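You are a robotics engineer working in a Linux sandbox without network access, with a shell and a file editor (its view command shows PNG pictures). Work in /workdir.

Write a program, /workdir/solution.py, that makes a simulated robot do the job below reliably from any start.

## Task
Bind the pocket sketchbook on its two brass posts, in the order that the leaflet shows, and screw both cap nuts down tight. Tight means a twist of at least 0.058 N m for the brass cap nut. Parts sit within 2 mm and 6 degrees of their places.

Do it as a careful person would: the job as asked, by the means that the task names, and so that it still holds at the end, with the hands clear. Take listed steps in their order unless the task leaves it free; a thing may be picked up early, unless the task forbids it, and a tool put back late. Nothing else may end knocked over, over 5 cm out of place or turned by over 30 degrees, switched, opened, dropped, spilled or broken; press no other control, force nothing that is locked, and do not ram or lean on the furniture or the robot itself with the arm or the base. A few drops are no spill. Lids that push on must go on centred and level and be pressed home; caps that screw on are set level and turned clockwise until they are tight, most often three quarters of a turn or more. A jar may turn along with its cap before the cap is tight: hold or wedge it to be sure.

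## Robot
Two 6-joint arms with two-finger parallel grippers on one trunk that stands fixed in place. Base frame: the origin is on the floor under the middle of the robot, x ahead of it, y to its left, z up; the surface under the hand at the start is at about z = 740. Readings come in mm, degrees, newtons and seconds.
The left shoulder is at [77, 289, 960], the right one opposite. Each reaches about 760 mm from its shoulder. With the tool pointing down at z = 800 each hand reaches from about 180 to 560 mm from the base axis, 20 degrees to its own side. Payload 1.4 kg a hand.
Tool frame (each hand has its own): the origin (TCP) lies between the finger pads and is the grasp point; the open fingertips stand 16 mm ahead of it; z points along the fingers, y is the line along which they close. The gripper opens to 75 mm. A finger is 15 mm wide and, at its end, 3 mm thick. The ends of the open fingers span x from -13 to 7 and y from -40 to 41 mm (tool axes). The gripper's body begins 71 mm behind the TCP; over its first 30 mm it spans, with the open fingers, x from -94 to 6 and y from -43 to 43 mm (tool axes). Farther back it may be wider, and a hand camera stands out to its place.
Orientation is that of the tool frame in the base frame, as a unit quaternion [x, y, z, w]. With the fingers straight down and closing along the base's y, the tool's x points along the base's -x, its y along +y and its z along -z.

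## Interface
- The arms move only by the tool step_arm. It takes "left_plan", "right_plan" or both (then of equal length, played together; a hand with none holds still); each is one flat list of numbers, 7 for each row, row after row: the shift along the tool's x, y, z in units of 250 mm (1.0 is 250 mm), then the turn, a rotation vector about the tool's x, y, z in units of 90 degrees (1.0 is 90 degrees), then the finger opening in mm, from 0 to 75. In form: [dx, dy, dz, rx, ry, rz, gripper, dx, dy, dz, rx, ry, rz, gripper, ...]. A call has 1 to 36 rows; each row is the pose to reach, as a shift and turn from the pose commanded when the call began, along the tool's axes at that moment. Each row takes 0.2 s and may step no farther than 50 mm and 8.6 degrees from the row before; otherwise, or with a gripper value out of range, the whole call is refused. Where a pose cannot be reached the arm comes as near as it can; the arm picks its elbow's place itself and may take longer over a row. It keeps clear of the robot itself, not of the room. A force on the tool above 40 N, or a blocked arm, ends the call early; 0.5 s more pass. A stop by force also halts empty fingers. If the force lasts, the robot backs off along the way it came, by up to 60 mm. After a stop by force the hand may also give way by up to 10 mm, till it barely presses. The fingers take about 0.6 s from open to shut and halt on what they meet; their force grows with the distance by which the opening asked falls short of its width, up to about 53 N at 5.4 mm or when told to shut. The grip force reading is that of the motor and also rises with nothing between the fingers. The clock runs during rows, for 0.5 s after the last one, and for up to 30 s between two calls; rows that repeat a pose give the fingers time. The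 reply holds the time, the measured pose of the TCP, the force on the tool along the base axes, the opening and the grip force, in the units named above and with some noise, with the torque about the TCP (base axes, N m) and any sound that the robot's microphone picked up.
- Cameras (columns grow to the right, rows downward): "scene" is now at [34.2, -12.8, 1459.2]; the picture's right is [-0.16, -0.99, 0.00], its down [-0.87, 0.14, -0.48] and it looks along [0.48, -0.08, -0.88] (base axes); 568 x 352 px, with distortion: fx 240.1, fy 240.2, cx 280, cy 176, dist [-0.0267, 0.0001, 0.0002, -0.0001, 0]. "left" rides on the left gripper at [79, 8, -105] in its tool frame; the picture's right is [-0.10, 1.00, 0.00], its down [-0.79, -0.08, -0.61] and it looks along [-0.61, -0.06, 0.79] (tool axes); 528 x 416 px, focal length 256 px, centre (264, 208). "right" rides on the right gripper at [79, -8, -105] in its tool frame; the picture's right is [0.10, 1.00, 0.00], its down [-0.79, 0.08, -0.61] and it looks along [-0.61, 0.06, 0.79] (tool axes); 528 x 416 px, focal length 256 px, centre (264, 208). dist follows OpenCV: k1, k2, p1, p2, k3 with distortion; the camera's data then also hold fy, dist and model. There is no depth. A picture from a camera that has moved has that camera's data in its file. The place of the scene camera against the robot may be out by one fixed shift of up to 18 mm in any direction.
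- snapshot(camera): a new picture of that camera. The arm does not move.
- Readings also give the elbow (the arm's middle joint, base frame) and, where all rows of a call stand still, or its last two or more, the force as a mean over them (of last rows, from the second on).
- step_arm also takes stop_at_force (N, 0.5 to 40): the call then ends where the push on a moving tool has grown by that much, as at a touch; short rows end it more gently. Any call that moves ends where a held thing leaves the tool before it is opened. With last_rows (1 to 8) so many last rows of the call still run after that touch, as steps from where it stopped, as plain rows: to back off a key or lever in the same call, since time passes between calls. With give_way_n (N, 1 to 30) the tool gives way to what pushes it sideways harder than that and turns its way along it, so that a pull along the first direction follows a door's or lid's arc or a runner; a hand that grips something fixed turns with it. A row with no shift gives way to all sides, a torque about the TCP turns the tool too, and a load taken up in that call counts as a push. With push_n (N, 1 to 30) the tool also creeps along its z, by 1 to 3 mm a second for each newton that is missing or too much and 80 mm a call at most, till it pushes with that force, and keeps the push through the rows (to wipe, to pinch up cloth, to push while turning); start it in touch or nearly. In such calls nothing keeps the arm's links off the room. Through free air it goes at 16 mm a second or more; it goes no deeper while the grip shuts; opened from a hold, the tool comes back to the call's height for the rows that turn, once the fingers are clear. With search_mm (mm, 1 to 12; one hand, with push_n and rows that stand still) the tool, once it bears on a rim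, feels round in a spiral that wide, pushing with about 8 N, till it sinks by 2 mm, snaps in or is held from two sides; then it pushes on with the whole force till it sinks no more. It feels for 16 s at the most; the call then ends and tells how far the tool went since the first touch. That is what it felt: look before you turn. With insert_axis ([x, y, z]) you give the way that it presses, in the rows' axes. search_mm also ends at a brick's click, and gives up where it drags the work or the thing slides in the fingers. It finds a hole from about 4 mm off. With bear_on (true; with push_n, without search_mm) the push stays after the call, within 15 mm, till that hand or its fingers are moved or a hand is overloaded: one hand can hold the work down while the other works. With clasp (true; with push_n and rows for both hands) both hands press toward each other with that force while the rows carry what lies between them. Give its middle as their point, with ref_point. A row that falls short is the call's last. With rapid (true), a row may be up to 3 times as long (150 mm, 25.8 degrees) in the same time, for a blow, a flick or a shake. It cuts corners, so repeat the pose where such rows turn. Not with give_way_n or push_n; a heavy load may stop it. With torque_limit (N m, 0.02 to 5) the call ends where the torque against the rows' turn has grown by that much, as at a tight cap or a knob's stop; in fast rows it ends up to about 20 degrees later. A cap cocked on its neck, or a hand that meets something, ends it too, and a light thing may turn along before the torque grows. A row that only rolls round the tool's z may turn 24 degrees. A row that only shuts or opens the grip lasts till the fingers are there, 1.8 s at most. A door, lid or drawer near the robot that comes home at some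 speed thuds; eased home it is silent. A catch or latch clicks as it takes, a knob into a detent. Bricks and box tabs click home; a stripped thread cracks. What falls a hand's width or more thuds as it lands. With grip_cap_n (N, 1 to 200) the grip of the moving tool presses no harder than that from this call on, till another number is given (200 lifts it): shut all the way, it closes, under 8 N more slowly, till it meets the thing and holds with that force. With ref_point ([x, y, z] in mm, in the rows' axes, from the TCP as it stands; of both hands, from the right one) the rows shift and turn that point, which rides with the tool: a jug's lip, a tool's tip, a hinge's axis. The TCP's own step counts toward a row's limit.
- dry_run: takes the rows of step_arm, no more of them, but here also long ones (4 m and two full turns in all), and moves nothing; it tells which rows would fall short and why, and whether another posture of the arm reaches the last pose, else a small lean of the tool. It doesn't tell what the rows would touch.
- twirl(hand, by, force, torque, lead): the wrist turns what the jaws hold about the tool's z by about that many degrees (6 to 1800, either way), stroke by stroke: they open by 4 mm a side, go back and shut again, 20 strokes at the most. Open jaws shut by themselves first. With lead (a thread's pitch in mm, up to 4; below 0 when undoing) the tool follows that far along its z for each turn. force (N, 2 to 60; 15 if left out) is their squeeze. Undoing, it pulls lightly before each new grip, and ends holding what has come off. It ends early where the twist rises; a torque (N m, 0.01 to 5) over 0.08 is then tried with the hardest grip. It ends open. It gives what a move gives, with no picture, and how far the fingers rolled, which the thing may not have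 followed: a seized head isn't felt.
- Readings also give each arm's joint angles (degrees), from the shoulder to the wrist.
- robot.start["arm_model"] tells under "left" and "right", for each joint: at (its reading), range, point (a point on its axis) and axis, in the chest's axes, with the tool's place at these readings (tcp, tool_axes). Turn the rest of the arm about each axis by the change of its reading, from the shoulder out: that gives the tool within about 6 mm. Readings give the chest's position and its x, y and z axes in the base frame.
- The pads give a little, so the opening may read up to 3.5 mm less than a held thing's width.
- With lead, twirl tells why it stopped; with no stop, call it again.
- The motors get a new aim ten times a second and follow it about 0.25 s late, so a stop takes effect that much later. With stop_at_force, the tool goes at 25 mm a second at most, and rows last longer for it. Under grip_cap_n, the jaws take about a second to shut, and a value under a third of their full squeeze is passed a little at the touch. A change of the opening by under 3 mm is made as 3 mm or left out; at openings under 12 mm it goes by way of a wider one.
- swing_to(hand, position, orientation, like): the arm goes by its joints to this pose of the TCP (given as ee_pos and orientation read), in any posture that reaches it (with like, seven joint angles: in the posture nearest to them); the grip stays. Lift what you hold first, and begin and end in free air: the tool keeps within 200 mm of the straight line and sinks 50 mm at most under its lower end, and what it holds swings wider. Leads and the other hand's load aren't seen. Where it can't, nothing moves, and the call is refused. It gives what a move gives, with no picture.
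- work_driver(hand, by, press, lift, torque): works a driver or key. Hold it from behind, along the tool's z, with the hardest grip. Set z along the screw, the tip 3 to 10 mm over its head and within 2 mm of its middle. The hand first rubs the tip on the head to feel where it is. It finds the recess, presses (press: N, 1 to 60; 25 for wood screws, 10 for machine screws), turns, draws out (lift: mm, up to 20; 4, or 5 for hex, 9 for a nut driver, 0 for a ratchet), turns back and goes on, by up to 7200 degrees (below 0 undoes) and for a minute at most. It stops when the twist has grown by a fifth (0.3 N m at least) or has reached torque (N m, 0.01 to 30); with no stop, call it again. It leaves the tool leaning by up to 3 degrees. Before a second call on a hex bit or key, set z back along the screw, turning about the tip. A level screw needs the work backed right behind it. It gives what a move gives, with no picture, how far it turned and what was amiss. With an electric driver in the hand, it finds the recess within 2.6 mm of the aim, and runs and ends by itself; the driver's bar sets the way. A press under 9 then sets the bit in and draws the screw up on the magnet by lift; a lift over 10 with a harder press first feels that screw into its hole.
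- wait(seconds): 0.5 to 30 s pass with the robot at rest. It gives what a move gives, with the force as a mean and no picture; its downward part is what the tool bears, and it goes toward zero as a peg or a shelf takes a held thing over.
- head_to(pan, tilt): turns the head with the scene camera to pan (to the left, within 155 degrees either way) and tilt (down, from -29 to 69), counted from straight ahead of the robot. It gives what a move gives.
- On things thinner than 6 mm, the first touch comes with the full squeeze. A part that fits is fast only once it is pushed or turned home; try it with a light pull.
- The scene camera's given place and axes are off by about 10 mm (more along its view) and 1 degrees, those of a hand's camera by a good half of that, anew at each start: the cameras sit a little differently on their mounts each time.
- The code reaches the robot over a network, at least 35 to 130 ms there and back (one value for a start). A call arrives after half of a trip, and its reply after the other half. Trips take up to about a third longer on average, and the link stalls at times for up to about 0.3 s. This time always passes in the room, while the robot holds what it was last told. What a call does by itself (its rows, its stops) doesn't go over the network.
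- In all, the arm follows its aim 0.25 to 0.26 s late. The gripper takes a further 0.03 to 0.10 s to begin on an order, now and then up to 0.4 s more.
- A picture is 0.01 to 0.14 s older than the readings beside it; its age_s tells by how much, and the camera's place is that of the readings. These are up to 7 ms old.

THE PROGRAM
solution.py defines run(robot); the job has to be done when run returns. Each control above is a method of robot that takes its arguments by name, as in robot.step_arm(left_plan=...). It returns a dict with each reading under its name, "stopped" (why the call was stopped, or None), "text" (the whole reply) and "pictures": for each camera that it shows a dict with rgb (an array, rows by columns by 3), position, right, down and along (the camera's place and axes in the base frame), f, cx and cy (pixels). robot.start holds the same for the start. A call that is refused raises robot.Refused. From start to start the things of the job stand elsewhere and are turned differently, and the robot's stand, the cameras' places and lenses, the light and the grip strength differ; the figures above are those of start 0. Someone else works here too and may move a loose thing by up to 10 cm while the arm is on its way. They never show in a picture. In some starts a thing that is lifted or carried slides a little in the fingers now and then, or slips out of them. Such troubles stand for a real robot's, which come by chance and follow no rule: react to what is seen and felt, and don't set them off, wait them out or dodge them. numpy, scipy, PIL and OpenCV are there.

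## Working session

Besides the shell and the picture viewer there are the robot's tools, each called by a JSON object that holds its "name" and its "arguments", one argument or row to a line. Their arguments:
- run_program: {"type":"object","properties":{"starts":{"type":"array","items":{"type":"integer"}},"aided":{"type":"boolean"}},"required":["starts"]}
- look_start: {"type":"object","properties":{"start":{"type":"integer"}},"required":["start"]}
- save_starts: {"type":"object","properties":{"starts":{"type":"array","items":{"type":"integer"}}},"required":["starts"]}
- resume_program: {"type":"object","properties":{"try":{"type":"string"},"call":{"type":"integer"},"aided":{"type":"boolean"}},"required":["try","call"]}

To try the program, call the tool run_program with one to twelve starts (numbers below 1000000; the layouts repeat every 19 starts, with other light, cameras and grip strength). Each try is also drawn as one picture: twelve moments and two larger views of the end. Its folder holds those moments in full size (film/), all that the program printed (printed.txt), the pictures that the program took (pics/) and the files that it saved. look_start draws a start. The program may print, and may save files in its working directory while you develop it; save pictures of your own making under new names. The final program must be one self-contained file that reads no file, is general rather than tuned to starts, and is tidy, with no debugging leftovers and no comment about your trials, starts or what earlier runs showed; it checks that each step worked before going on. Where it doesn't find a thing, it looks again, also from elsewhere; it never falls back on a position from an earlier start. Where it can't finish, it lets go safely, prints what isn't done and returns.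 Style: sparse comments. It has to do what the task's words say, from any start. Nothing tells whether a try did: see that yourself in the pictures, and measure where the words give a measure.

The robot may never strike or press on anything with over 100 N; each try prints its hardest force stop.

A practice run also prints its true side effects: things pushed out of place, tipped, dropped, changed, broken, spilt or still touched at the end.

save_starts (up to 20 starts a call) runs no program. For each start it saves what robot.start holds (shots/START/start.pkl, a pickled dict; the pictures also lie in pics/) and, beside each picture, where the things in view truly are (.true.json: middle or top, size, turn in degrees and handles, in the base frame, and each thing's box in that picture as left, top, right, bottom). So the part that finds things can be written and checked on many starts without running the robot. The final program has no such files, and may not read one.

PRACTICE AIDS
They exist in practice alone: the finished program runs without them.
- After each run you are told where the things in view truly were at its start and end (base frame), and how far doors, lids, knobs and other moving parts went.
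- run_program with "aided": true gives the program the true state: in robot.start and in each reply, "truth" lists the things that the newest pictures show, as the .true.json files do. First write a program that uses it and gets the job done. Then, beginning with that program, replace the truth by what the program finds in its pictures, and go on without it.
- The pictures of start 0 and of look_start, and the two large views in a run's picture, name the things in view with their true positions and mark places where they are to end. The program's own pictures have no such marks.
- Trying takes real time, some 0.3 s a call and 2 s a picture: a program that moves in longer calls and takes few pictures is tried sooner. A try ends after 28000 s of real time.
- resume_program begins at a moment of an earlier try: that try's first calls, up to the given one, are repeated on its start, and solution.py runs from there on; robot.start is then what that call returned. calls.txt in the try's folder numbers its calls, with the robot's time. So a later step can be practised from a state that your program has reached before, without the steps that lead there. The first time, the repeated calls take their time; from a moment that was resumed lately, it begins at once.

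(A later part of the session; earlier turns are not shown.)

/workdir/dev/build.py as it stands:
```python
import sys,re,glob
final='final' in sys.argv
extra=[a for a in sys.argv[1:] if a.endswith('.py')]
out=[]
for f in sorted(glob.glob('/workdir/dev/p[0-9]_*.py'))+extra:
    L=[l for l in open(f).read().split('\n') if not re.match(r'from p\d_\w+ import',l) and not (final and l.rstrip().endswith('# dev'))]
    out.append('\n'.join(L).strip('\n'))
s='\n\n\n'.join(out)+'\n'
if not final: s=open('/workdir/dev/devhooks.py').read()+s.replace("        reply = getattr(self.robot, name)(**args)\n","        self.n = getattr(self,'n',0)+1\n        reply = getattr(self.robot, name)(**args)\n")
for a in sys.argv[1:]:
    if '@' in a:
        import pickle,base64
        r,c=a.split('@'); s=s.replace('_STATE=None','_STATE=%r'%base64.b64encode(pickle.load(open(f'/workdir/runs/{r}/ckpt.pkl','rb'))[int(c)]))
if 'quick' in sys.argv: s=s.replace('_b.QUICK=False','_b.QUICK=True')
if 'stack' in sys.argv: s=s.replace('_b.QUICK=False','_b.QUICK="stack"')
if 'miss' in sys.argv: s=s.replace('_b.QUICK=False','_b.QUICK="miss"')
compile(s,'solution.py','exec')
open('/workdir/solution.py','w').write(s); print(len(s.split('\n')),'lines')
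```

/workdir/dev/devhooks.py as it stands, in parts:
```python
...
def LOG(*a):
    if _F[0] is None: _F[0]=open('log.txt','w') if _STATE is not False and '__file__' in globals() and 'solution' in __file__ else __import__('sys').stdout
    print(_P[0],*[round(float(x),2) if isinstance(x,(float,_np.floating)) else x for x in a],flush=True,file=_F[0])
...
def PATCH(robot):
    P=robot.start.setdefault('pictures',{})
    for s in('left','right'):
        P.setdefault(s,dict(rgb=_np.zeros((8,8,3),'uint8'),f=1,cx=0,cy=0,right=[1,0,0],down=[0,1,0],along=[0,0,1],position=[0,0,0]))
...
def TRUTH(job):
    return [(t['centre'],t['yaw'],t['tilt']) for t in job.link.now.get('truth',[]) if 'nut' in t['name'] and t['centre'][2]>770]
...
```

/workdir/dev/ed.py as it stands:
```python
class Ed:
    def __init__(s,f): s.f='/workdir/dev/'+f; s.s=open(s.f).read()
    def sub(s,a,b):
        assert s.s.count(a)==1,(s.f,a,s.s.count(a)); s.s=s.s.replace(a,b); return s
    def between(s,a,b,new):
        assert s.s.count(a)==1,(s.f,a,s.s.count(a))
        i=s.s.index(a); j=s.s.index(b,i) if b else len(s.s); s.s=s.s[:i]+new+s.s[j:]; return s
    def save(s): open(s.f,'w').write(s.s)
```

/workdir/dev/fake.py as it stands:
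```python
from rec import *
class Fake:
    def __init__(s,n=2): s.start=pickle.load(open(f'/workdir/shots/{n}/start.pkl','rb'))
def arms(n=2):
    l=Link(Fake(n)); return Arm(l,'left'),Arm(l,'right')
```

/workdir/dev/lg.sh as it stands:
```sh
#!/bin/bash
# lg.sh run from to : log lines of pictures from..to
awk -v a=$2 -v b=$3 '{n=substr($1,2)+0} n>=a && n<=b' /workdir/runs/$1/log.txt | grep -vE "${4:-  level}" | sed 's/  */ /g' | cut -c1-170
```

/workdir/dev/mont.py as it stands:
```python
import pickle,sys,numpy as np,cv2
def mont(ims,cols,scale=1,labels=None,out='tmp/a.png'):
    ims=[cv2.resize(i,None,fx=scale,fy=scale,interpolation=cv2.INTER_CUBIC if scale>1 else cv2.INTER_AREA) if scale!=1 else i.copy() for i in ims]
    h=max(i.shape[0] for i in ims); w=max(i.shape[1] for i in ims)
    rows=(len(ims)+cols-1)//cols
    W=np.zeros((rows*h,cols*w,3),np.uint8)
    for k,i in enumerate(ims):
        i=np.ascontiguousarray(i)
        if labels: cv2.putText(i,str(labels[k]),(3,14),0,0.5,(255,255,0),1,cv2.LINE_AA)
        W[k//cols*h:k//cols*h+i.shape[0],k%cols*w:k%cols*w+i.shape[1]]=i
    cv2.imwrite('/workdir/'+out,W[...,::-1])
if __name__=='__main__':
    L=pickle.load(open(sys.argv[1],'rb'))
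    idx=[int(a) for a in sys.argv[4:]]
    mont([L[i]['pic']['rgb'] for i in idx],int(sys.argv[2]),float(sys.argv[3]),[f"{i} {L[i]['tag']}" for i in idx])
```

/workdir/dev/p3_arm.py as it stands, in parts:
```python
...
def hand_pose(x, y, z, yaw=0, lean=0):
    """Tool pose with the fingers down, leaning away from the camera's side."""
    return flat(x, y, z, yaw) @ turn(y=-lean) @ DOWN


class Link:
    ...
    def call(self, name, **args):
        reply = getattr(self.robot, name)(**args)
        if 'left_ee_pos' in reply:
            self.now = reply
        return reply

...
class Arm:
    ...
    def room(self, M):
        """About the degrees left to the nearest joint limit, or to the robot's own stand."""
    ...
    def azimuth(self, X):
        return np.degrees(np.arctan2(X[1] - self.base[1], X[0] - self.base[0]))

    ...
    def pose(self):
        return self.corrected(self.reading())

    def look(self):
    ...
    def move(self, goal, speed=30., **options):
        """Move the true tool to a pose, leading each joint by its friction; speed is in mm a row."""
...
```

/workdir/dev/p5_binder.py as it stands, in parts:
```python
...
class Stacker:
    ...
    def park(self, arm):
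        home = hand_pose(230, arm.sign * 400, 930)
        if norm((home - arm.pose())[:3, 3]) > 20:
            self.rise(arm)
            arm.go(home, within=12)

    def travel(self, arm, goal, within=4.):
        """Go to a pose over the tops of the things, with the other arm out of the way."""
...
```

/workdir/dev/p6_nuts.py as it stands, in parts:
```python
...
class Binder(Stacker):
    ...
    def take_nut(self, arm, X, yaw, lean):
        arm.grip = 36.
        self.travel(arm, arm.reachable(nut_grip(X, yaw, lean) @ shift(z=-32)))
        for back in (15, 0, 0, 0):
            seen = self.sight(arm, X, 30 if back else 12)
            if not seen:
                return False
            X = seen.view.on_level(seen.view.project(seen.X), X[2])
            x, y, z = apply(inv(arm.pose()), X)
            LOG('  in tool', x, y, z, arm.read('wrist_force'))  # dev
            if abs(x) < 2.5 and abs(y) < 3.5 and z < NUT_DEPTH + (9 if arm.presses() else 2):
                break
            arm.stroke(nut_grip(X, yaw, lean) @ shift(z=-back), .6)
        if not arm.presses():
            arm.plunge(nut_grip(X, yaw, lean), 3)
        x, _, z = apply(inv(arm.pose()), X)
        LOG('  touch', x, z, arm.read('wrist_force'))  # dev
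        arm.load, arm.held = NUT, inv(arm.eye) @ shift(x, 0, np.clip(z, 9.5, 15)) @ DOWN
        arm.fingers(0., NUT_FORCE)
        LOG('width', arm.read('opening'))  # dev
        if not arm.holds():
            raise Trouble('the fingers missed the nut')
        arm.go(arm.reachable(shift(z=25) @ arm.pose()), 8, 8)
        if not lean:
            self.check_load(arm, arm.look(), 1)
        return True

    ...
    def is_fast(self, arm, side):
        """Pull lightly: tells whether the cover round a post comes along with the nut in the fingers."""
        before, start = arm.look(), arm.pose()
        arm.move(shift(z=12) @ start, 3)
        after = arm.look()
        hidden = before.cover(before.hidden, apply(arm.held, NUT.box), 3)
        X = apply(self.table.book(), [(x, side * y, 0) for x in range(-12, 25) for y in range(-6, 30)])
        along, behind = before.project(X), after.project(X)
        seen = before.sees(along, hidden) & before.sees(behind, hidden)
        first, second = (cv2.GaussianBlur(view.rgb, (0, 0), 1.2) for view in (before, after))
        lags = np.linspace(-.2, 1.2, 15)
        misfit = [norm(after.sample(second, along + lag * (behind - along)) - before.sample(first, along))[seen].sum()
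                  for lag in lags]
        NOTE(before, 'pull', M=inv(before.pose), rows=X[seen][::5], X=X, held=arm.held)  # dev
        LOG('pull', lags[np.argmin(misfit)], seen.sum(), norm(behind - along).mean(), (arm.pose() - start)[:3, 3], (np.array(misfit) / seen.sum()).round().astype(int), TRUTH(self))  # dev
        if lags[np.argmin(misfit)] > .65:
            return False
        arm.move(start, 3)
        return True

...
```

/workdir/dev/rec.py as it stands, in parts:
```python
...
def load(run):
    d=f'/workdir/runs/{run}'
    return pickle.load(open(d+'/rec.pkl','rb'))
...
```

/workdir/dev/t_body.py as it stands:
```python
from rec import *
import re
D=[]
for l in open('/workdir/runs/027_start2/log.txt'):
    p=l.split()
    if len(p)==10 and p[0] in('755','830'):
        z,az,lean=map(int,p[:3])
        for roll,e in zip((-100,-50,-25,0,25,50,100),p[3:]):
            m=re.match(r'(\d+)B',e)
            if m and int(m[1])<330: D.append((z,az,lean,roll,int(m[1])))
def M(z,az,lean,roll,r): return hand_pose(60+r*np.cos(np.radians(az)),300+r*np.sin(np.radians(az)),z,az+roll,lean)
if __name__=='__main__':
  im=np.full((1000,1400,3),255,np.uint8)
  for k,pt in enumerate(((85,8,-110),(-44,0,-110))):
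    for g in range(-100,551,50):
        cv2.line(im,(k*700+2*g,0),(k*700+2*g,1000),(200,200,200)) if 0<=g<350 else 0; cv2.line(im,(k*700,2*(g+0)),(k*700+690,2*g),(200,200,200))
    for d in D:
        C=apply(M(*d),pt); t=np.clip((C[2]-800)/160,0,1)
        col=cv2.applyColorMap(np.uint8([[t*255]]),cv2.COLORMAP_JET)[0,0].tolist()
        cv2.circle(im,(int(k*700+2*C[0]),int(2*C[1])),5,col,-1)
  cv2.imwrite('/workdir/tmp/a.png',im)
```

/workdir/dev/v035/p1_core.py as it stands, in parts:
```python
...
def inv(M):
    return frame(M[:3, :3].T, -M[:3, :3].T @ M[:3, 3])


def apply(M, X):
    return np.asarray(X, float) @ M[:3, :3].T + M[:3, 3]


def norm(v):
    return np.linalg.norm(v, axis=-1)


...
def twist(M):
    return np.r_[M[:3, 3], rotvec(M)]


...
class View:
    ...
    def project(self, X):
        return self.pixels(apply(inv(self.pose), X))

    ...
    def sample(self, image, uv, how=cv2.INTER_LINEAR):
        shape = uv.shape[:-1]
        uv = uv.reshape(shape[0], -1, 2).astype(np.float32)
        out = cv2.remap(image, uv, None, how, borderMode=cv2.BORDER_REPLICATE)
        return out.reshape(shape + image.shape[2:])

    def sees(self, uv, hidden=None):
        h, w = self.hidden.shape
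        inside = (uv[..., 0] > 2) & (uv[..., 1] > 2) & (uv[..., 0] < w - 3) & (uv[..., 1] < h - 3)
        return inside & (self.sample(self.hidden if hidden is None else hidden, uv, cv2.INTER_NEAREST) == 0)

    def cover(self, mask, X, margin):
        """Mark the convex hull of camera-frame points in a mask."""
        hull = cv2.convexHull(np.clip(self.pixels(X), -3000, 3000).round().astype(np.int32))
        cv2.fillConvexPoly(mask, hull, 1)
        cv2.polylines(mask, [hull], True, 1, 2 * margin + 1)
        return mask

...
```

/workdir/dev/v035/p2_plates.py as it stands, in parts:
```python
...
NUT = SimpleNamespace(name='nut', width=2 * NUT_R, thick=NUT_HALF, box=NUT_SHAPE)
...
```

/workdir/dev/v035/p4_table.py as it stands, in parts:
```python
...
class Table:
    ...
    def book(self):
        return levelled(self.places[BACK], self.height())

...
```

View /workdir/tmp/a.png

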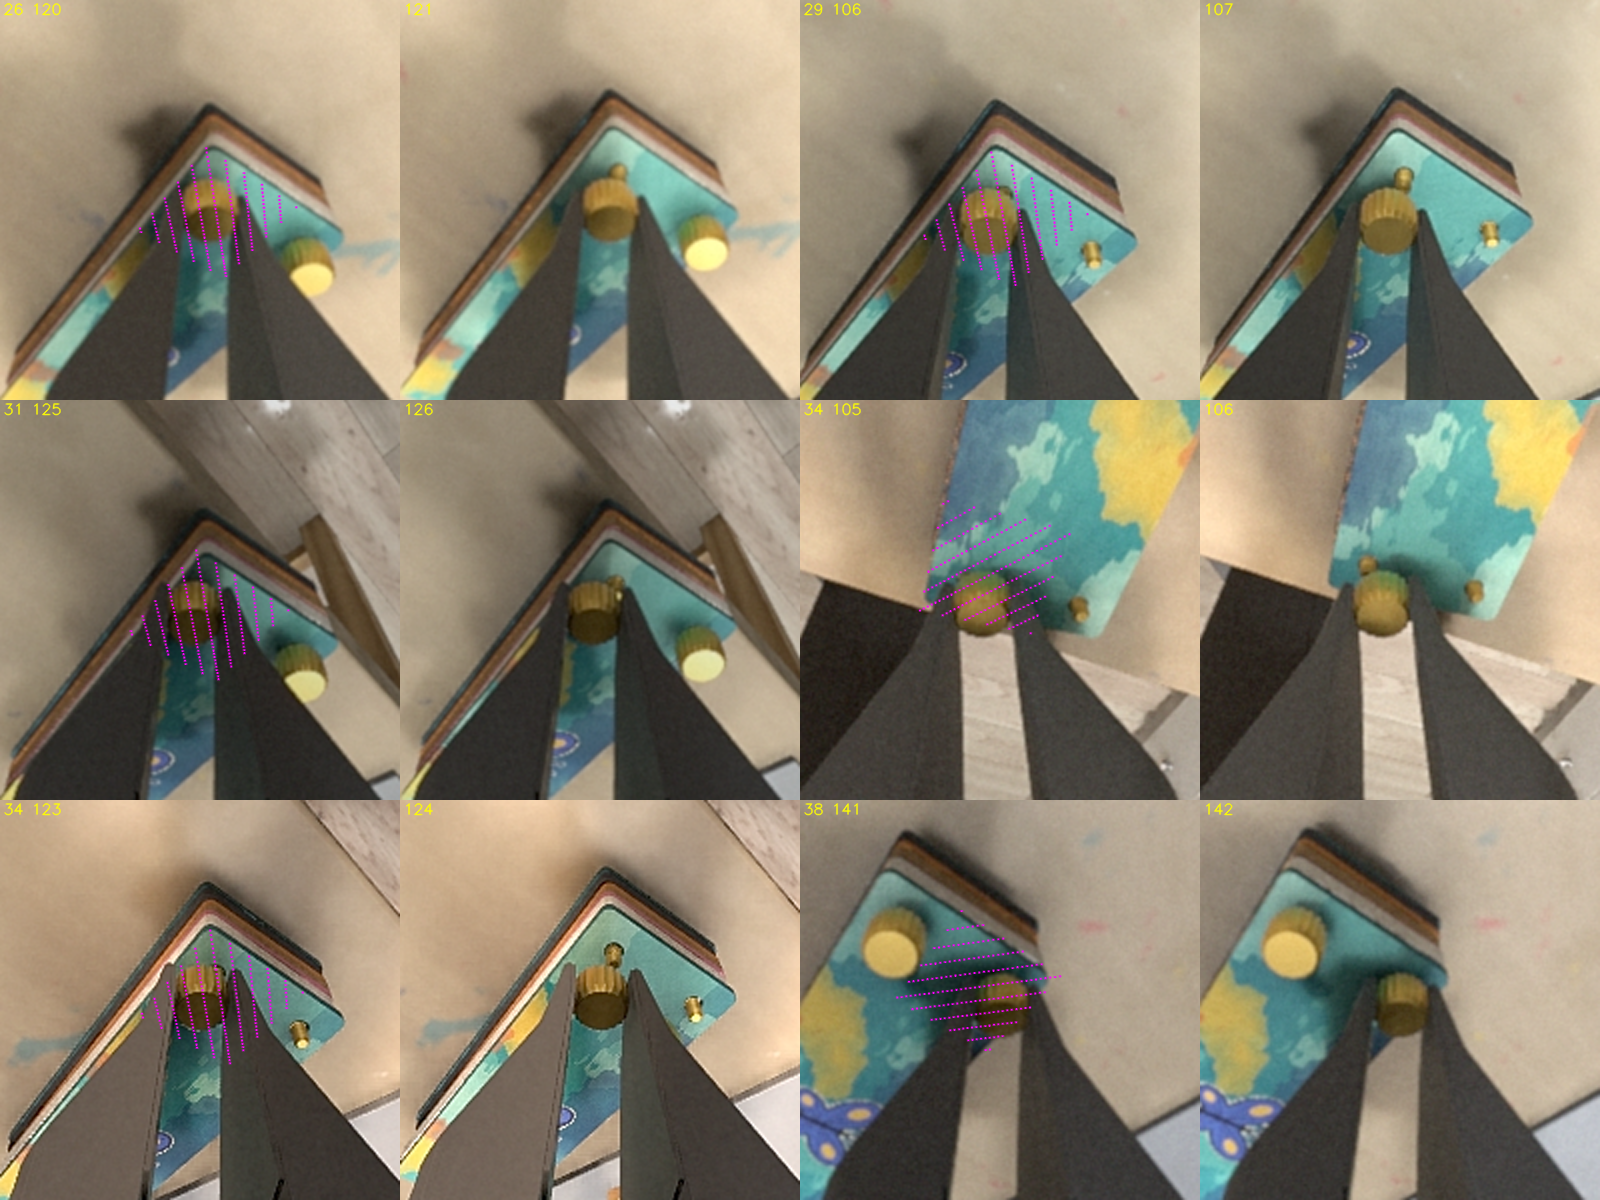

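```bash
cd /workdir; python3 - <<'EOF'
import sys; sys.path.insert(0,'dev')
from ed import Ed
e=Ed('p6_nuts.py')
e.between("        after = arm.look()\n","            return False\n        arm.move(start, 3)",'''        uv = before.project(apply(self.table.book(), [(x, side * y, 0) for x in range(-12, 25) for y in range(-6, 30)]))
        uv = uv[before.sees(uv, before.cover(before.hidden, apply(arm.held, NUT.box), 3))]
        likeness = np.corrcoef([view.detail(uv).ravel() for view in (before, arm.look())])[0, 1]
        LOG('pull', likeness, len(uv), (arm.pose() - start)[:3, 3], TRUTH(self))  # dev
        if likeness < .7:
''')
e.save()
e=Ed('p1_core.py')
e.sub('''    def sees(self''','''    def detail(self, uv):
        """The fine pattern at these pixels, without light and shade."""
        return self.sample(cv2.GaussianBlur(self.log, (0, 0), 1.2) - cv2.GaussianBlur(self.log, (0, 0), 6), uv)

    def sees(self''')
e.save()
EOF
ls dev; grep -l dry_run dev/*.py; dev/lg.sh 037_start29 84 130 "  level|  found|held nut|  end" | head -70
```

```text
base0.py
build.py
cal0.py
col.py
devhooks.py
ed.py
expA.py
fake.py
finger.py
kin.py
lg.sh
mont.py
old
p1_core.py
p2_plates.py
p3_arm.py
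p4_table.py
p5_binder.py
p6_nuts.py
rec.py
t_axis.py
t_body.py
t_body2.py
t_book.py
t_coarse.py
t_far.py
t_far2.py
t_j.py
t_move.py
t_nut.py
t_nutpics.py
t_plan.py
t_post.py
t_pull.py
t_reach.py
t_spot.py
t_table.py
t_turns.py
v035
x_body.py
x_fric.py
x_nut1.py
x_nut2.py
x_nut3.py
x_nut4.py
x_nut5.py
x_nut6.py
x_nut7.py
x_nut8.py
x_nutpics.py
x_reach.py
x_retight.py
x_stack.py
x_survey.py
x_thread.py
dev/x_body.py
dev/x_nut5.py
p91 c268 nuts 0.71@261,-347 0.47@213,165 0.38@199,170 0.36@350,-182 0.30@351,-210 0.18@452,-204
p91 c268 CKPT 268 t 496.1 03:12:45
p92 c271 sight 1.01 1.01 [ 259.45 -342.97 749.2 ] 5.97 4
p93 c275 sight 1.62 1.62 [ 260.61 -346.08 749.16] 3.31 4
p94 c279 sight 1.23 1.64 [ 261.42 -346.68 749.19] 1.01 4
p94 c279 triangulated [ 261.45 -345.51 746.3 ]
p94 c279 inspect [ 261.15 -345.33 747.3 ] [0. 0. 1.] 1.42 1.42 0.59 746.0
p95 c283 sight 0.94 0.94 [ 260.81 -345.65 746.96] 0.58 1
p95 c283 in tool -1.66 1.1 42.4 [0.0, -2.0, 0.1]
p96 c285 sight 1.07 1.07 [ 259.99 -346.93 747.67] 1.63 1
p96 c285 in tool -1.25 -0.73 25.94 [0.4, 0.6, -0.1]
p97 c287 sight 1.1 1.1 [ 259.96 -347.43 747.24] 0.38 1
p97 c287 in tool 2.28 -2.31 14.48 [0.6, 0.8, 6.3]
p97 c287 touch 2.28 14.48 [0.6, 0.8, 6.3]
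p97 c287 width 14.8
p99 c293 book 0.98 1.0 0.88 1 [-0.31 2.05 0.66 0.7 0.54 0.29]
p100 c295 book 0.98 1.0 0.85 1 [ 2.43 0.18 0.36 -0.24 0.56 -0. ]
p101 c297 book 0.81 0.86 0.54 5 [ 0.02 0.47 -1.2 0.35 0.11 -0.05]
p102 c299 book 0.99 0.99 1.0 1 [ 0.58 -1.46 -0.6 -0.07 0.03 -0.44]
p103 c301 track 1.0 130 [0.35 0.29 0.09 0.05] E [ 0.74 -0.02 4.16 -0.11 -0.21 0.13] [0.8, 0.0, 0.2]
p104 c303 track 1.0 132 [ 0.27 -0.03 0.24 0.01] E [ 0.22 -0.5 4.24 -0.15 -0.22 -0. ] [0.5, -0.1, 0.1]
p105 c305 track 0.98 125 [ 0. 0.13 -0.22 0.01] E [ 0.13 -0.27 0.83 -0.18 -0.23 -0.05] [-0.9, -0.6, 3.1]
p105 c305 twist [0.08] -0.25 15.3 [-1.2, -1.3, 0.2] [ 1.65 -0.51 -0.89]
p107 c309 pull 0.3 357 9.32 [ 0.2 -0.2 10.22] [24 22 20 19 18 18 19 20 20 21 23 24 25 27 27] [([351.0, -25.0, 800.0], 59.0, 1)]
p108 c314 book 0.83 0.98 0.49 5 [-3.76 -0.85 0.12 0.49 0.26 0.24]
p108 c314 CKPT 314 t 576.3 03:14:07
p108 c314 HALT row 4 (row 4: the arm would meet the robot's body; short by 4.0 mm and 0.0 degrees) [74.9 74.6] [74.9 74.6]
p109 c318 sight 1.1 1.1 [205.11 179.19 745.94] 16.44 1
p110 c322 sight 0.77 0.77 [205.36 175.87 745.88] 3.33 1
p111 c326 sight 2.68 4.24 [204.68 174.89 745.43] 1.28 0
p111 c326 triangulated [205.12 176.41 744.33]
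p111 c326 inspect [205.05 176.54 745.33] [0. 0. 1.] 2.04 2.04 0.6 740.0
p111 c326 TROUBLE the nut cannot be reached
p111 c326 cap_next < next_step < work
p119 c345 nuts 0.49@213,164 0.38@199,170 0.26@350,-182 0.23@351,-210 0.14@452,-203 0.11@456,-261
p119 c345 CKPT 345 t 639.4 03:14:52
p119 c345 HALT row 4 (row 4: the arm would meet the robot's body; short by 4.0 mm and 0.0 degrees) [74.9 74.6] [74.9 74.6]
p120 c348 sight 1.05 1.05 [205.2 179.41 745.93] 16.59 1
p121 c352 sight 1.04 1.05 [205.98 176.95 745.94] 2.59 1
p122 c356 sight 3.3 4.38 [206.35 176.76 746.1 ] 0.45 0
p123 c360 sight 0.71 0.79 [206. 176.73 746.18] 0.33 1
p123 c360 triangulated [205.47 178.23 747.66]
p123 c360 inspect [205.75 177.69 746. ] [0. 0. 1.] 0.96 0.96 0.6 740.0
p123 c360 TROUBLE the nut cannot be reached
p123 c360 cap_next < next_step < work
```

```bash
cd /workdir; cat dev/x_body.py; cat dev/t_body2.py; ls runs | grep -v start[0-9]*$ | head; for d in runs/*; do [ -f $d/body.pkl ] && echo $d; done; grep -l "dry_run" runs/*/calls.txt | head
```

```text
def run(robot):
    import re
    PATCH(robot); job=Stacker(robot)
    arm=job.arms[0]; job.park(job.arms[1])
    job.travel(arm,hand_pose(330,250,850),10)
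    for z in (755,830):
      for az in (-60,-35,0,30):
        for lean in (-25,0,20,40):
          out=[]
          for roll in (-100,-50,-25,0,25,50,100):
            rs=np.arange(330,99,-7.); plan=[]
            for r in rs:
                d=twist(inv(arm.aim)@hand_pose(arm.base[0]+r*np.cos(np.radians(az)),arm.base[1]+r*np.sin(np.radians(az)),z,az+roll,lean))
                plan+=[*d[:3]/250,*d[3:]/90,40]
            t=job.link.call('dry_run',left_plan=[float(v) for v in plan])['text']
            m=re.search(r'rows? (\d+)',t)
            if m:
                r=rs[int(m.group(1))-1]; M=hand_pose(arm.base[0]+r*np.cos(np.radians(az)),arm.base[1]+r*np.sin(np.radians(az)),z,az+roll,lean)
                out.append('%d%s(%d)'%(r,'B' if "robot's body" in t else 'S' if 'itself' in t else 'j',arm.room(M)))
                if az==0 and roll==0: LOG(t[:300].replace('\n',';'))
            else: out.append('-')
          LOG(z,az,lean,*out)
    LOG(arm.base)
from t_body import *
from scipy.optimize import differential_evolution as de
P=np.array([(0,0,10),(85,0,-110),(-44,0,-110),(-44,0,-200),(-44,40,-75),(-44,-40,-75),(-90,0,-75)],float)
W=np.array([apply(M(*d),P) for d in D])
G=[0,1,2,3,4,4,5]
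def clear(p,W=W):
    X=p[:6][G]; Z=p[6:12][G]
    a=np.maximum(W[...,0]-X,W[...,2]-Z).min(1)
    b=(np.maximum(W[:,1,0]-p[12],W[:,1,1]-p[13]))
    return np.minimum(a,b)
def f(p):
    c=clear(p); return np.sum(np.where(c>0,6*c,-c))
r=de(f,[(50,280)]*6+[(700,1100)]*6+[(50,250),(0,250)],seed=1,maxiter=400,tol=1e-4)
c=clear(r.x); print(r.x,np.percentile(c,[0,5,25,50,75,95,100]))
for i in np.argsort(-c)[:8]: print(D[i],c[i].round())
runs/003_start0/calls.txt
runs/022_start2/calls.txt
runs/027_start2/calls.txt
```

```bash
cd /workdir; python3 dev/rec.py 037_start29 2 1.5 109 110 111 84; ls runs/037_start29/film
```

```text
00_0s.png
01_46s.png
02_90s.png
03_153s.png
04_217s.png
05_306s.png
06_428s.png
07_590s.png
08_775s.png
09_958s.png
10_1123s.png
11_1308s.png
```

View /workdir/runs/037_start29/film.png

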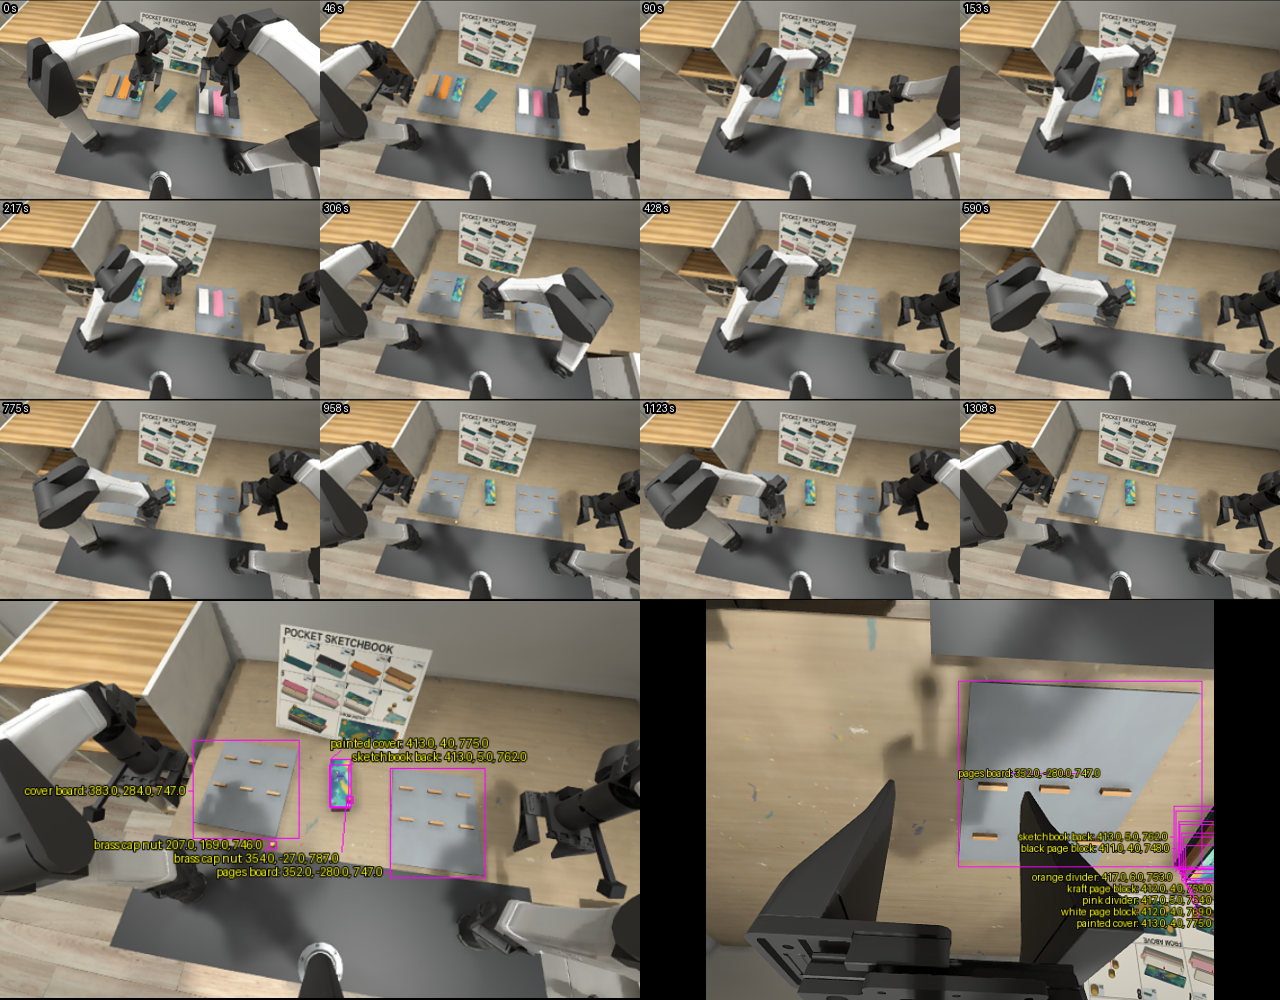

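```bash
cd /workdir; cat > dev/x_body2.py <<'EOF'
def run(robot):
    import re, pickle
    PATCH(robot); job=Stacker(robot)
    arm=job.arms[0]; job.park(job.arms[1])
    job.travel(arm,hand_pose(330,250,850),10)
    D=[]
    for z in (756,790,830):
      for y in (0,90,170,250,330,420):
        for lean in (-34,-16,0,16,32):
          for roll in (-105,-70,-35,0,35,70,105):
            if z>760 and (y in (90,250) or lean==32): continue
            xs=np.arange(300,124,-5.); plan=[]
            poses=[hand_pose(x,y,z,arm.azimuth((x,y))+roll,lean) for x in xs]
            for M in poses:
                d=twist(inv(arm.aim)@M)
                plan+=[*d[:3]/250,*d[3:]/90,36]
            try: t=job.link.call('dry_run',left_plan=[float(v) for v in plan])['text']
            except robot.Refused as e: t='REFUSED '+str(e)
            D.append((z,y,lean,roll,poses,t))
    pickle.dump(D,open('body.pkl','wb'))
    LOG(arm.base); LOG(D[17][-1]); LOG(D[80][-1])
EOF
python3 dev/build.py dev/x_body2.py
```

```text
1983 lines
```

{"name": "run_program", "arguments": {
  "starts": [10],
  "aided": true
}}

```text
start 10: the program ran to its end; ended at 50 s after 436 calls; force stops 0; side effects: none; picture: runs/038_start10/film.png
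truly, at the start (base frame, mm): sketchbook back middle [366.0, 22.0, 762.0], turned -31.0 degrees; black page block middle [381.0, -365.0, 759.0], turned 0.0 degrees; orange divider middle [417.0, 282.0, 756.0], turned -2.0 degrees; kraft page block middle [415.0, 367.0, 759.0], turned -2.0 degrees; pink divider middle [386.0, -280.0, 756.0], turned 0.0 degrees; white page block middle [384.0, -195.0, 759.0], turned 180.0 degrees; painted cover middle [409.0, 197.0, 757.0], turned -2.0 degrees; brass cap nut middle [225.0, 266.0, 749.0], turned 144.0 degrees; brass cap nut middle [256.0, -357.0, 752.0], turned -33.0 degrees; cover board middle [383.0, 283.0, 747.0], turned -92.0 degrees; pages board middle [352.0, -280.0, 747.0], turned -90.0 degrees; binding leaflet middle [682.0, 26.0, 873.0], turned -98.0 degrees
truly, at the end (base frame, mm): sketchbook back middle [366.0, 22.0, 762.0], turned -31.0 degrees; black page block middle [381.0, -365.0, 759.0], turned 0.0 degrees; orange divider middle [417.0, 282.0, 756.0], turned -2.0 degrees; kraft page block middle [415.0, 367.0, 759.0], turned -2.0 degrees; pink divider middle [386.0, -280.0, 756.0], turned 0.0 degrees; white page block middle [384.0, -195.0, 759.0], turned 180.0 degrees; painted cover middle [409.0, 197.0, 757.0], turned -2.0 degrees; brass cap nut middle [225.0, 266.0, 749.0], turned 144.0 degrees; brass cap nut middle [256.0, -357.0, 752.0], turned -33.0 degrees; cover board middle [383.0, 283.0, 747.0], turned -92.0 degrees; pages board middle [352.0, -280.0, 747.0], turned -90.0 degrees; binding leaflet middle [682.0, 26.0, 873.0], turned -98.0 degrees
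```

```bash
cd /workdir; cut -c1-900 runs/038_start10/log.txt; cat > dev/t_body3.py <<'EOF'
from t_move import *
import re
D=pickle.load(open('/workdir/runs/038_start10/body.pkl','rb'))
s=pickle.load(open('/workdir/shots/10/start.pkl','rb'))
job=Binder(types.SimpleNamespace(start=s)); a=job.arms[0]
def first(t):
    m=re.search(r'rows? (\d+)',t)
    return int(m.group(1))-1 if m else None
if __name__=='__main__':
  rows={}
  for z,y,lean,roll,poses,t in D:
    k=first(t); mine=next((i for i,M in enumerate(poses) if a.room(M)<0),None)
    c='B' if "robot's body" in t else 'S' if 'itself' in t else 'j'
    rows.setdefault((z,y,lean),[]).append('%s%s/%s'%(300-5*k if k is not None else '---',c,300-5*mine if mine is not None else '---'))
  for k,v in rows.items(): print('%d %3d %3d'%k,*v)
EOF
cd dev; python3 t_body3.py
```

```text
 [ 59.9 299.9 960.1]
 left hand would fall short: row 18, 19, 20, 21, 22, 23, 24, 25, 26, 27, 28, 29, 30, 31, 32, 33, 34, 35, 36 (row 18: the arm would meet the robot's body; short by 8.0 mm and 1.0 degrees; no clear posture reaches the last pose from here)
 left hand would fall short: row 22, 23, 24, 25, 26, 27, 28, 29, 30, 31, 32, 33, 34, 35, 36 (row 22: the arm would meet the robot's body; short by 6.0 mm and 1.0 degrees; no clear posture reaches the last pose from here)
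756   0 -34 300B/300 260B/285 300j/300 300j/300 300j/300 145B/210 180B/205
756   0 -16 285B/295 270B/270 230B/235 210B/205 185B/205 155B/205 190B/205
756   0   0 270B/270 265B/255 230B/230 215B/210 195B/205 165B/200 205B/200
756   0  16 250B/240 255B/235 230B/230 225B/240 285B/290 290B/290 260B/255
756   0  32 225B/260 240B/215 225B/225 240B/255 300B/300 300B/300 270B/265
756  90 -34 290B/300 245B/270 220B/220 195B/205 170B/210 145B/210 190B/205
756  90 -16 285B/290 260B/260 220B/225 205B/205 180B/205 160B/205 200B/205
756  90   0 270B/265 255B/250 225B/225 215B/200 190B/200 175B/205 210B/200
756  90  16 255B/240 250B/235 225B/225 250B/260 290B/295 285B/285 245B/245
756  90  32 230B/300 235B/215 225B/230 265B/280 300B/300 300B/300 255B/300
756 170 -34 275B/300 235B/250 215B/205 185B/205 160B/210 160B/205 205B/205
756 170 -16 280B/280 245B/245 215B/210 195B/205 170B/205 175B/205 210B/205
756 170   0 270B/260 245B/240 220B/215 205B/205 180B/200 190B/205 220B/210
756 170  16 255B/235 240B/230 225B/225 270B/280 290B/295 270B/270 225B/225
756 170  32 280j/300 235B/220 230B/235 290B/300 300B/300 285B/285 285j/300
756 250 -34 250B/275 220B/220 195B/205 165B/210 150B/210 190B/205 220B/225
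756 250 -16 265B/260 220B/225 205B/205 175B/205 165B/205 200B/205 220B/225
756 250   0 260B/250 220B/225 215B/205 195B/215 195B/205 210B/200 220B/225
756 250  16 250B/235 225B/225 245B/255 290B/295 285B/285 250B/245 225B/225
756 250  32 295j/300 225B/230 260B/270 300B/300 300B/300 260B/255 295j/300
756 330 -34 225B/235 200B/205 160B/210 160B/210 190B/205 215B/210 245B/265
756 330 -16 230B/235 210B/205 175B/205 170B/205 200B/205 220B/215 255B/255
756 330   0 230B/230 215B/205 190B/200 200B/220 205B/205 220B/220 255B/245
756 330  16 230B/230 225B/240 275B/285 290B/295 270B/265 225B/225 245B/235
756 330  32 295j/300 230B/245 295B/300 300B/300 285B/280 230B/230 295j/300
756 420 -34 205B/205 165B/205 125B/210 ---j/205 130B/205 225B/250 250B/300
756 420 -16 215B/205 180B/205 150B/205 155B/205 195B/205 225B/245 260B/280
756 420   0 220B/210 195B/205 170B/200 180B/205 215B/215 225B/240 260B/260
756 420  16 225B/225 210B/270 280B/295 285B/280 225B/225 225B/230 255B/235
756 420  32 285j/300 225B/280 300B/300 300B/300 230B/235 225B/220 290j/300
790   0 -34 290B/300 275B/285 300j/300 300j/300 300j/300 165B/210 190B/205
790   0 -16 285B/295 270B/270 230B/235 210B/205 185B/205 165B/205 190B/205
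790   0   0 270B/270 265B/255 230B/230 215B/210 195B/205 165B/200 205B/200
790   0  16 235B/240 245B/235 225B/230 225B/220 210B/215 190B/215 220B/220
790 170 -34 285B/300 245B/250 215B/205 190B/205 175B/210 180B/205 205B/205
790 170 -16 280B/280 245B/245 215B/210 195B/205 175B/205 180B/205 210B/205
790 170   0 270B/260 245B/240 220B/215 205B/200 180B/205 190B/200 220B/210
790 170  16 245B/235 235B/230 225B/225 215B/220 205B/215 210B/215 225B/225
790 330 -34 230B/235 200B/205 180B/210 175B/210 195B/205 215B/210 260B/265
790 330 -16 230B/235 210B/205 180B/205 175B/205 200B/205 220B/215 260B/255
790 330   0 230B/230 215B/205 190B/200 195B/220 205B/205 220B/220 255B/245
790 330  16 225B/230 225B/220 205B/215 230B/245 220B/220 225B/225 240B/235
790 420 -34 205B/205 180B/205 155B/210 130B/205 200B/205 225B/250 260B/300
790 420 -16 215B/205 185B/205 155B/205 155B/205 205B/205 225B/245 260B/280
790 420   0 220B/210 195B/205 170B/205 180B/200 215B/215 225B/240 260B/260
790 420  16 225B/225 210B/215 190B/215 205B/220 225B/225 225B/230 245B/235
830   0 -34 290B/300 275B/285 300j/300 300j/300 300j/300 175B/210 195B/205
830   0 -16 280B/295 270B/270 230B/235 205B/205 190B/205 170B/205 195B/205
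830   0   0 215B/270 225B/255 215B/230 210B/210 190B/200 165B/200 195B/200
830   0  16 195B/240 215B/235 210B/230 210B/220 195B/215 175B/215 205B/220
830 170 -34 285B/300 245B/250 205B/205 195B/205 180B/210 190B/205 200B/205
830 170 -16 275B/280 245B/245 210B/210 195B/205 180B/205 185B/205 205B/205
830 170   0 225B/260 220B/240 210B/215 200B/200 175B/200 185B/200 210B/210
830 170  16 210B/235 215B/230 215B/225 205B/220 185B/215 195B/215 215B/225
830 330 -34 235B/235 200B/205 190B/210 180B/210 200B/205 210B/210 260B/265
830 330 -16 230B/235 200B/205 185B/205 185B/205 195B/205 210B/215 255B/255
830 330   0 215B/230 205B/205 185B/200 220B/220 200B/200 210B/220 225B/245
830 330  16 210B/230 210B/220 190B/215 240B/245 205B/220 215B/225 215B/235
830 420 -34 200B/205 190B/205 165B/210 160B/205 200B/205 220B/250 260B/300
830 420 -16 205B/205 190B/205 160B/205 145B/205 205B/205 220B/245 260B/280
830 420   0 210B/210 190B/200 155B/205 175B/205 210B/215 215B/240 225B/260
830 420  16 215B/225 195B/215 165B/215 200B/220 215B/225 215B/230 210B/235
```

```bash
cd /workdir; cat > dev/t_body4.py <<'EOF'
from t_body3 import *
from scipy.optimize import differential_evolution as de
B=[];F=[];tag=[]
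for z,y,lean,roll,poses,t in D:
    k=first(t)
    if k is None or k==0 or "robot's body" not in t: continue
    B.append(poses[k]); tag.append((z,y,lean,roll,300-5*k))
B=np.array(B)
def pts(p): return np.einsum('nij,j->ni',B[:,:3,:3],p)+B[:,:3,3]
def clear(p):
    body,wrist,cam=pts(np.r_[p[0],0,p[1]]),pts(np.r_[p[2],0,p[3]]),pts(np.r_[p[4],0,p[5]])
    return np.min([body[:,0]-p[6],wrist[:,0]-p[7],np.maximum(cam[:,0]-p[8],cam[:,2]-p[9]),norm((cam-a.base)[:,:2])-p[10]],0)
def f(p):
    c=clear(p); return np.sum(np.where(c>0,6*c,-c))
p0=[-44,-110,-44,-200,85,-110,230,205,186,860,80]
c=clear(np.array(p0,float)); print(len(c),f(np.array(p0,float)),np.percentile(c,[0,5,25,50,75,95,100]))
for i in np.argsort(-c)[:12]: print(tag[i],c[i].round())
r=de(f,[(-90,20),(-160,-40),(-90,20),(-300,-120),(60,120),(-160,-80),(150,280),(100,280),(120,240),(800,950),(0,150)],seed=1,maxiter=300,tol=1e-3)
c=clear(r.x); print(r.x.round(),r.fun,np.percentile(c,[0,5,25,50,75,95,100]))
for i in np.argsort(-c)[:8]: print(tag[i],c[i].round())
for i in np.argsort(c)[:8]: print(tag[i],c[i].round())
EOF
cd dev; python3 t_body4.py
```

```text
405 17731.230069467598 [-108.08  -32.83  -11.89   -1.95    8.3    27.08   48.78]
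(830, 170, -34, 70, 190) 49.0
(830, 420, -34, -70, 190) 47.0
(830, 330, -34, -35, 190) 46.0
(830, 170, -34, 35, 180) 46.0
(830, 0, -34, 70, 175) 43.0
(830, 0, -34, 105, 195) 41.0
(790, 170, -34, 70, 180) 40.0
(790, 170, -34, 35, 175) 40.0
(790, 420, -34, -70, 180) 39.0
(790, 0, -34, 105, 190) 37.0
(830, 330, -34, 35, 200) 37.0
(790, 330, -34, -35, 180) 37.0
[ -44.  -47.  -20. -156.   85.  -98.  237.  129.  191.  827.   74.] 5306.725379281026 [-112.52  -34.8   -15.62   -8.16   -1.72    2.33   10.46]
(830, 330, -34, -35, 190) 10.0
(830, 170, -34, 70, 190) 9.0
(830, 420, -34, -70, 190) 8.0
(830, 0, -34, 105, 195) 6.0
(830, 330, -34, 35, 200) 5.0
(756, 250, 0, -35, 215) 4.0
(790, 0, 16, 105, 220) 4.0
(756, 90, 0, 0, 215) 4.0
(756, 420, -34, 35, 130) -113.0
(790, 420, -34, 0, 130) -76.0
(830, 0, 16, -105, 195) -71.0
(830, 0, 0, -105, 215) -65.0
(830, 420, -16, 0, 145) -61.0
(756, 420, -34, -35, 125) -57.0
(830, 170, 16, -105, 210) -52.0
(830, 420, 16, 105, 210) -51.0
```

```bash
cd /workdir/dev; cat t_body.py | head -20; cat > t_body5.py <<'EOF'
from t_body3 import *
import t_body
B=[];tag=[]
for z,y,lean,roll,poses,t in D:
    k=first(t)
    if k is None or k==0 or "robot's body" not in t: continue
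    B.append(poses[k]); tag.append((z,y,lean,roll,300-5*k))
for d in t_body.D: B.append(t_body.M(*d)); tag.append(('old',)+tuple(d))
B=np.array(B)
def pts(p): return np.einsum('nij,j->ni',B[:,:3,:3],p)+B[:,:3,3]
body,wrist,cam=pts((-44,0,-47)),pts((-44,0,-200)),pts((85,0,-110))
for zc,w in ((860,205),(850,205),(845,205),(845,0)):
    c=np.min([body[:,0]-238,wrist[:,0]-w,np.maximum(cam[:,0]-186,cam[:,2]-zc),norm((cam-a.base)[:,:2])-80],0)
    print(zc,w,len(c),np.percentile(c,[0,5,25,50,75,95,100]),[(tag[i],c[i].round()) for i in np.argsort(-c)[:6]])
EOF
python3 t_body5.py | tail -4
```

```text
from rec import *
import re
D=[]
for l in open('/workdir/runs/027_start2/log.txt'):
    p=l.split()
    if len(p)==10 and p[0] in('755','830'):
        z,az,lean=map(int,p[:3])
        for roll,e in zip((-100,-50,-25,0,25,50,100),p[3:]):
            m=re.match(r'(\d+)B',e)
            if m and int(m[1])<330: D.append((z,az,lean,roll,int(m[1])))
def M(z,az,lean,roll,r): return hand_pose(60+r*np.cos(np.radians(az)),300+r*np.sin(np.radians(az)),z,az+roll,lean)
if __name__=='__main__':
  im=np.full((1000,1400,3),255,np.uint8)
  for k,pt in enumerate(((85,8,-110),(-44,0,-110))):
    for g in range(-100,551,50):
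        cv2.line(im,(k*700+2*g,0),(k*700+2*g,1000),(200,200,200)) if 0<=g<350 else 0; cv2.line(im,(k*700,2*(g+0)),(k*700+690,2*g),(200,200,200))
    for d in D:
        C=apply(M(*d),pt); t=np.clip((C[2]-800)/160,0,1)
        col=cv2.applyColorMap(np.uint8([[t*255]]),cv2.COLORMAP_JET)[0,0].tolist()
        cv2.circle(im,(int(k*700+2*C[0]),int(2*C[1])),5,col,-1)
860 205 590 [-113.17  -41.99  -17.73   -9.67   -3.48    1.27   10.2 ] [((830, 330, -34, -35, 190), np.float64(10.0)), ((830, 170, -34, 70, 190), np.float64(9.0)), ((830, 420, -34, -70, 190), np.float64(8.0)), (('old', 830, 0, 0, 25, 155), np.float64(6.0)), ((830, 0, -34, 105, 195), np.float64(6.0)), (('old', 830, -60, -25, 100, 274), np.float64(5.0))]
850 205 590 [-113.17  -41.99  -17.73   -9.67   -3.48    2.16   10.2 ] [((830, 330, -34, -35, 190), np.float64(10.0)), (('old', 830, 30, 40, 0, 274), np.float64(10.0)), (('old', 830, 30, 40, -25, 288), np.float64(10.0)), (('old', 830, -35, 40, 25, 309), np.float64(10.0)), (('old', 830, -35, 40, 50, 309), np.float64(10.0)), (('old', 830, 0, 40, 0, 253), np.float64(10.0))]
845 205 590 [-113.17  -41.9   -17.61   -9.39   -3.48    2.16   14.63] [(('old', 830, -35, 40, 50, 309), np.float64(15.0)), (('old', 830, -35, 40, 25, 309), np.float64(15.0)), (('old', 830, 0, 40, 0, 253), np.float64(13.0)), ((830, 330, -34, -35, 190), np.float64(10.0)), (('old', 830, 30, 40, 0, 274), np.float64(10.0)), (('old', 830, 30, 40, -25, 288), np.float64(10.0))]
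845 0 590 [-113.17  -34.39  -16.22   -8.98   -3.      2.63   14.63] [(('old', 830, 30, 40, 25, 225), np.float64(15.0)), (('old', 830, 30, 40, 0, 274), np.float64(15.0)), (('old', 830, -35, 40, 25, 309), np.float64(15.0)), (('old', 830, -35, 40, 0, 274), np.float64(15.0)), (('old', 830, -35, 40, 50, 309), np.float64(15.0)), (('old', 830, 0, 40, 0, 253), np.float64(15.0))]
```

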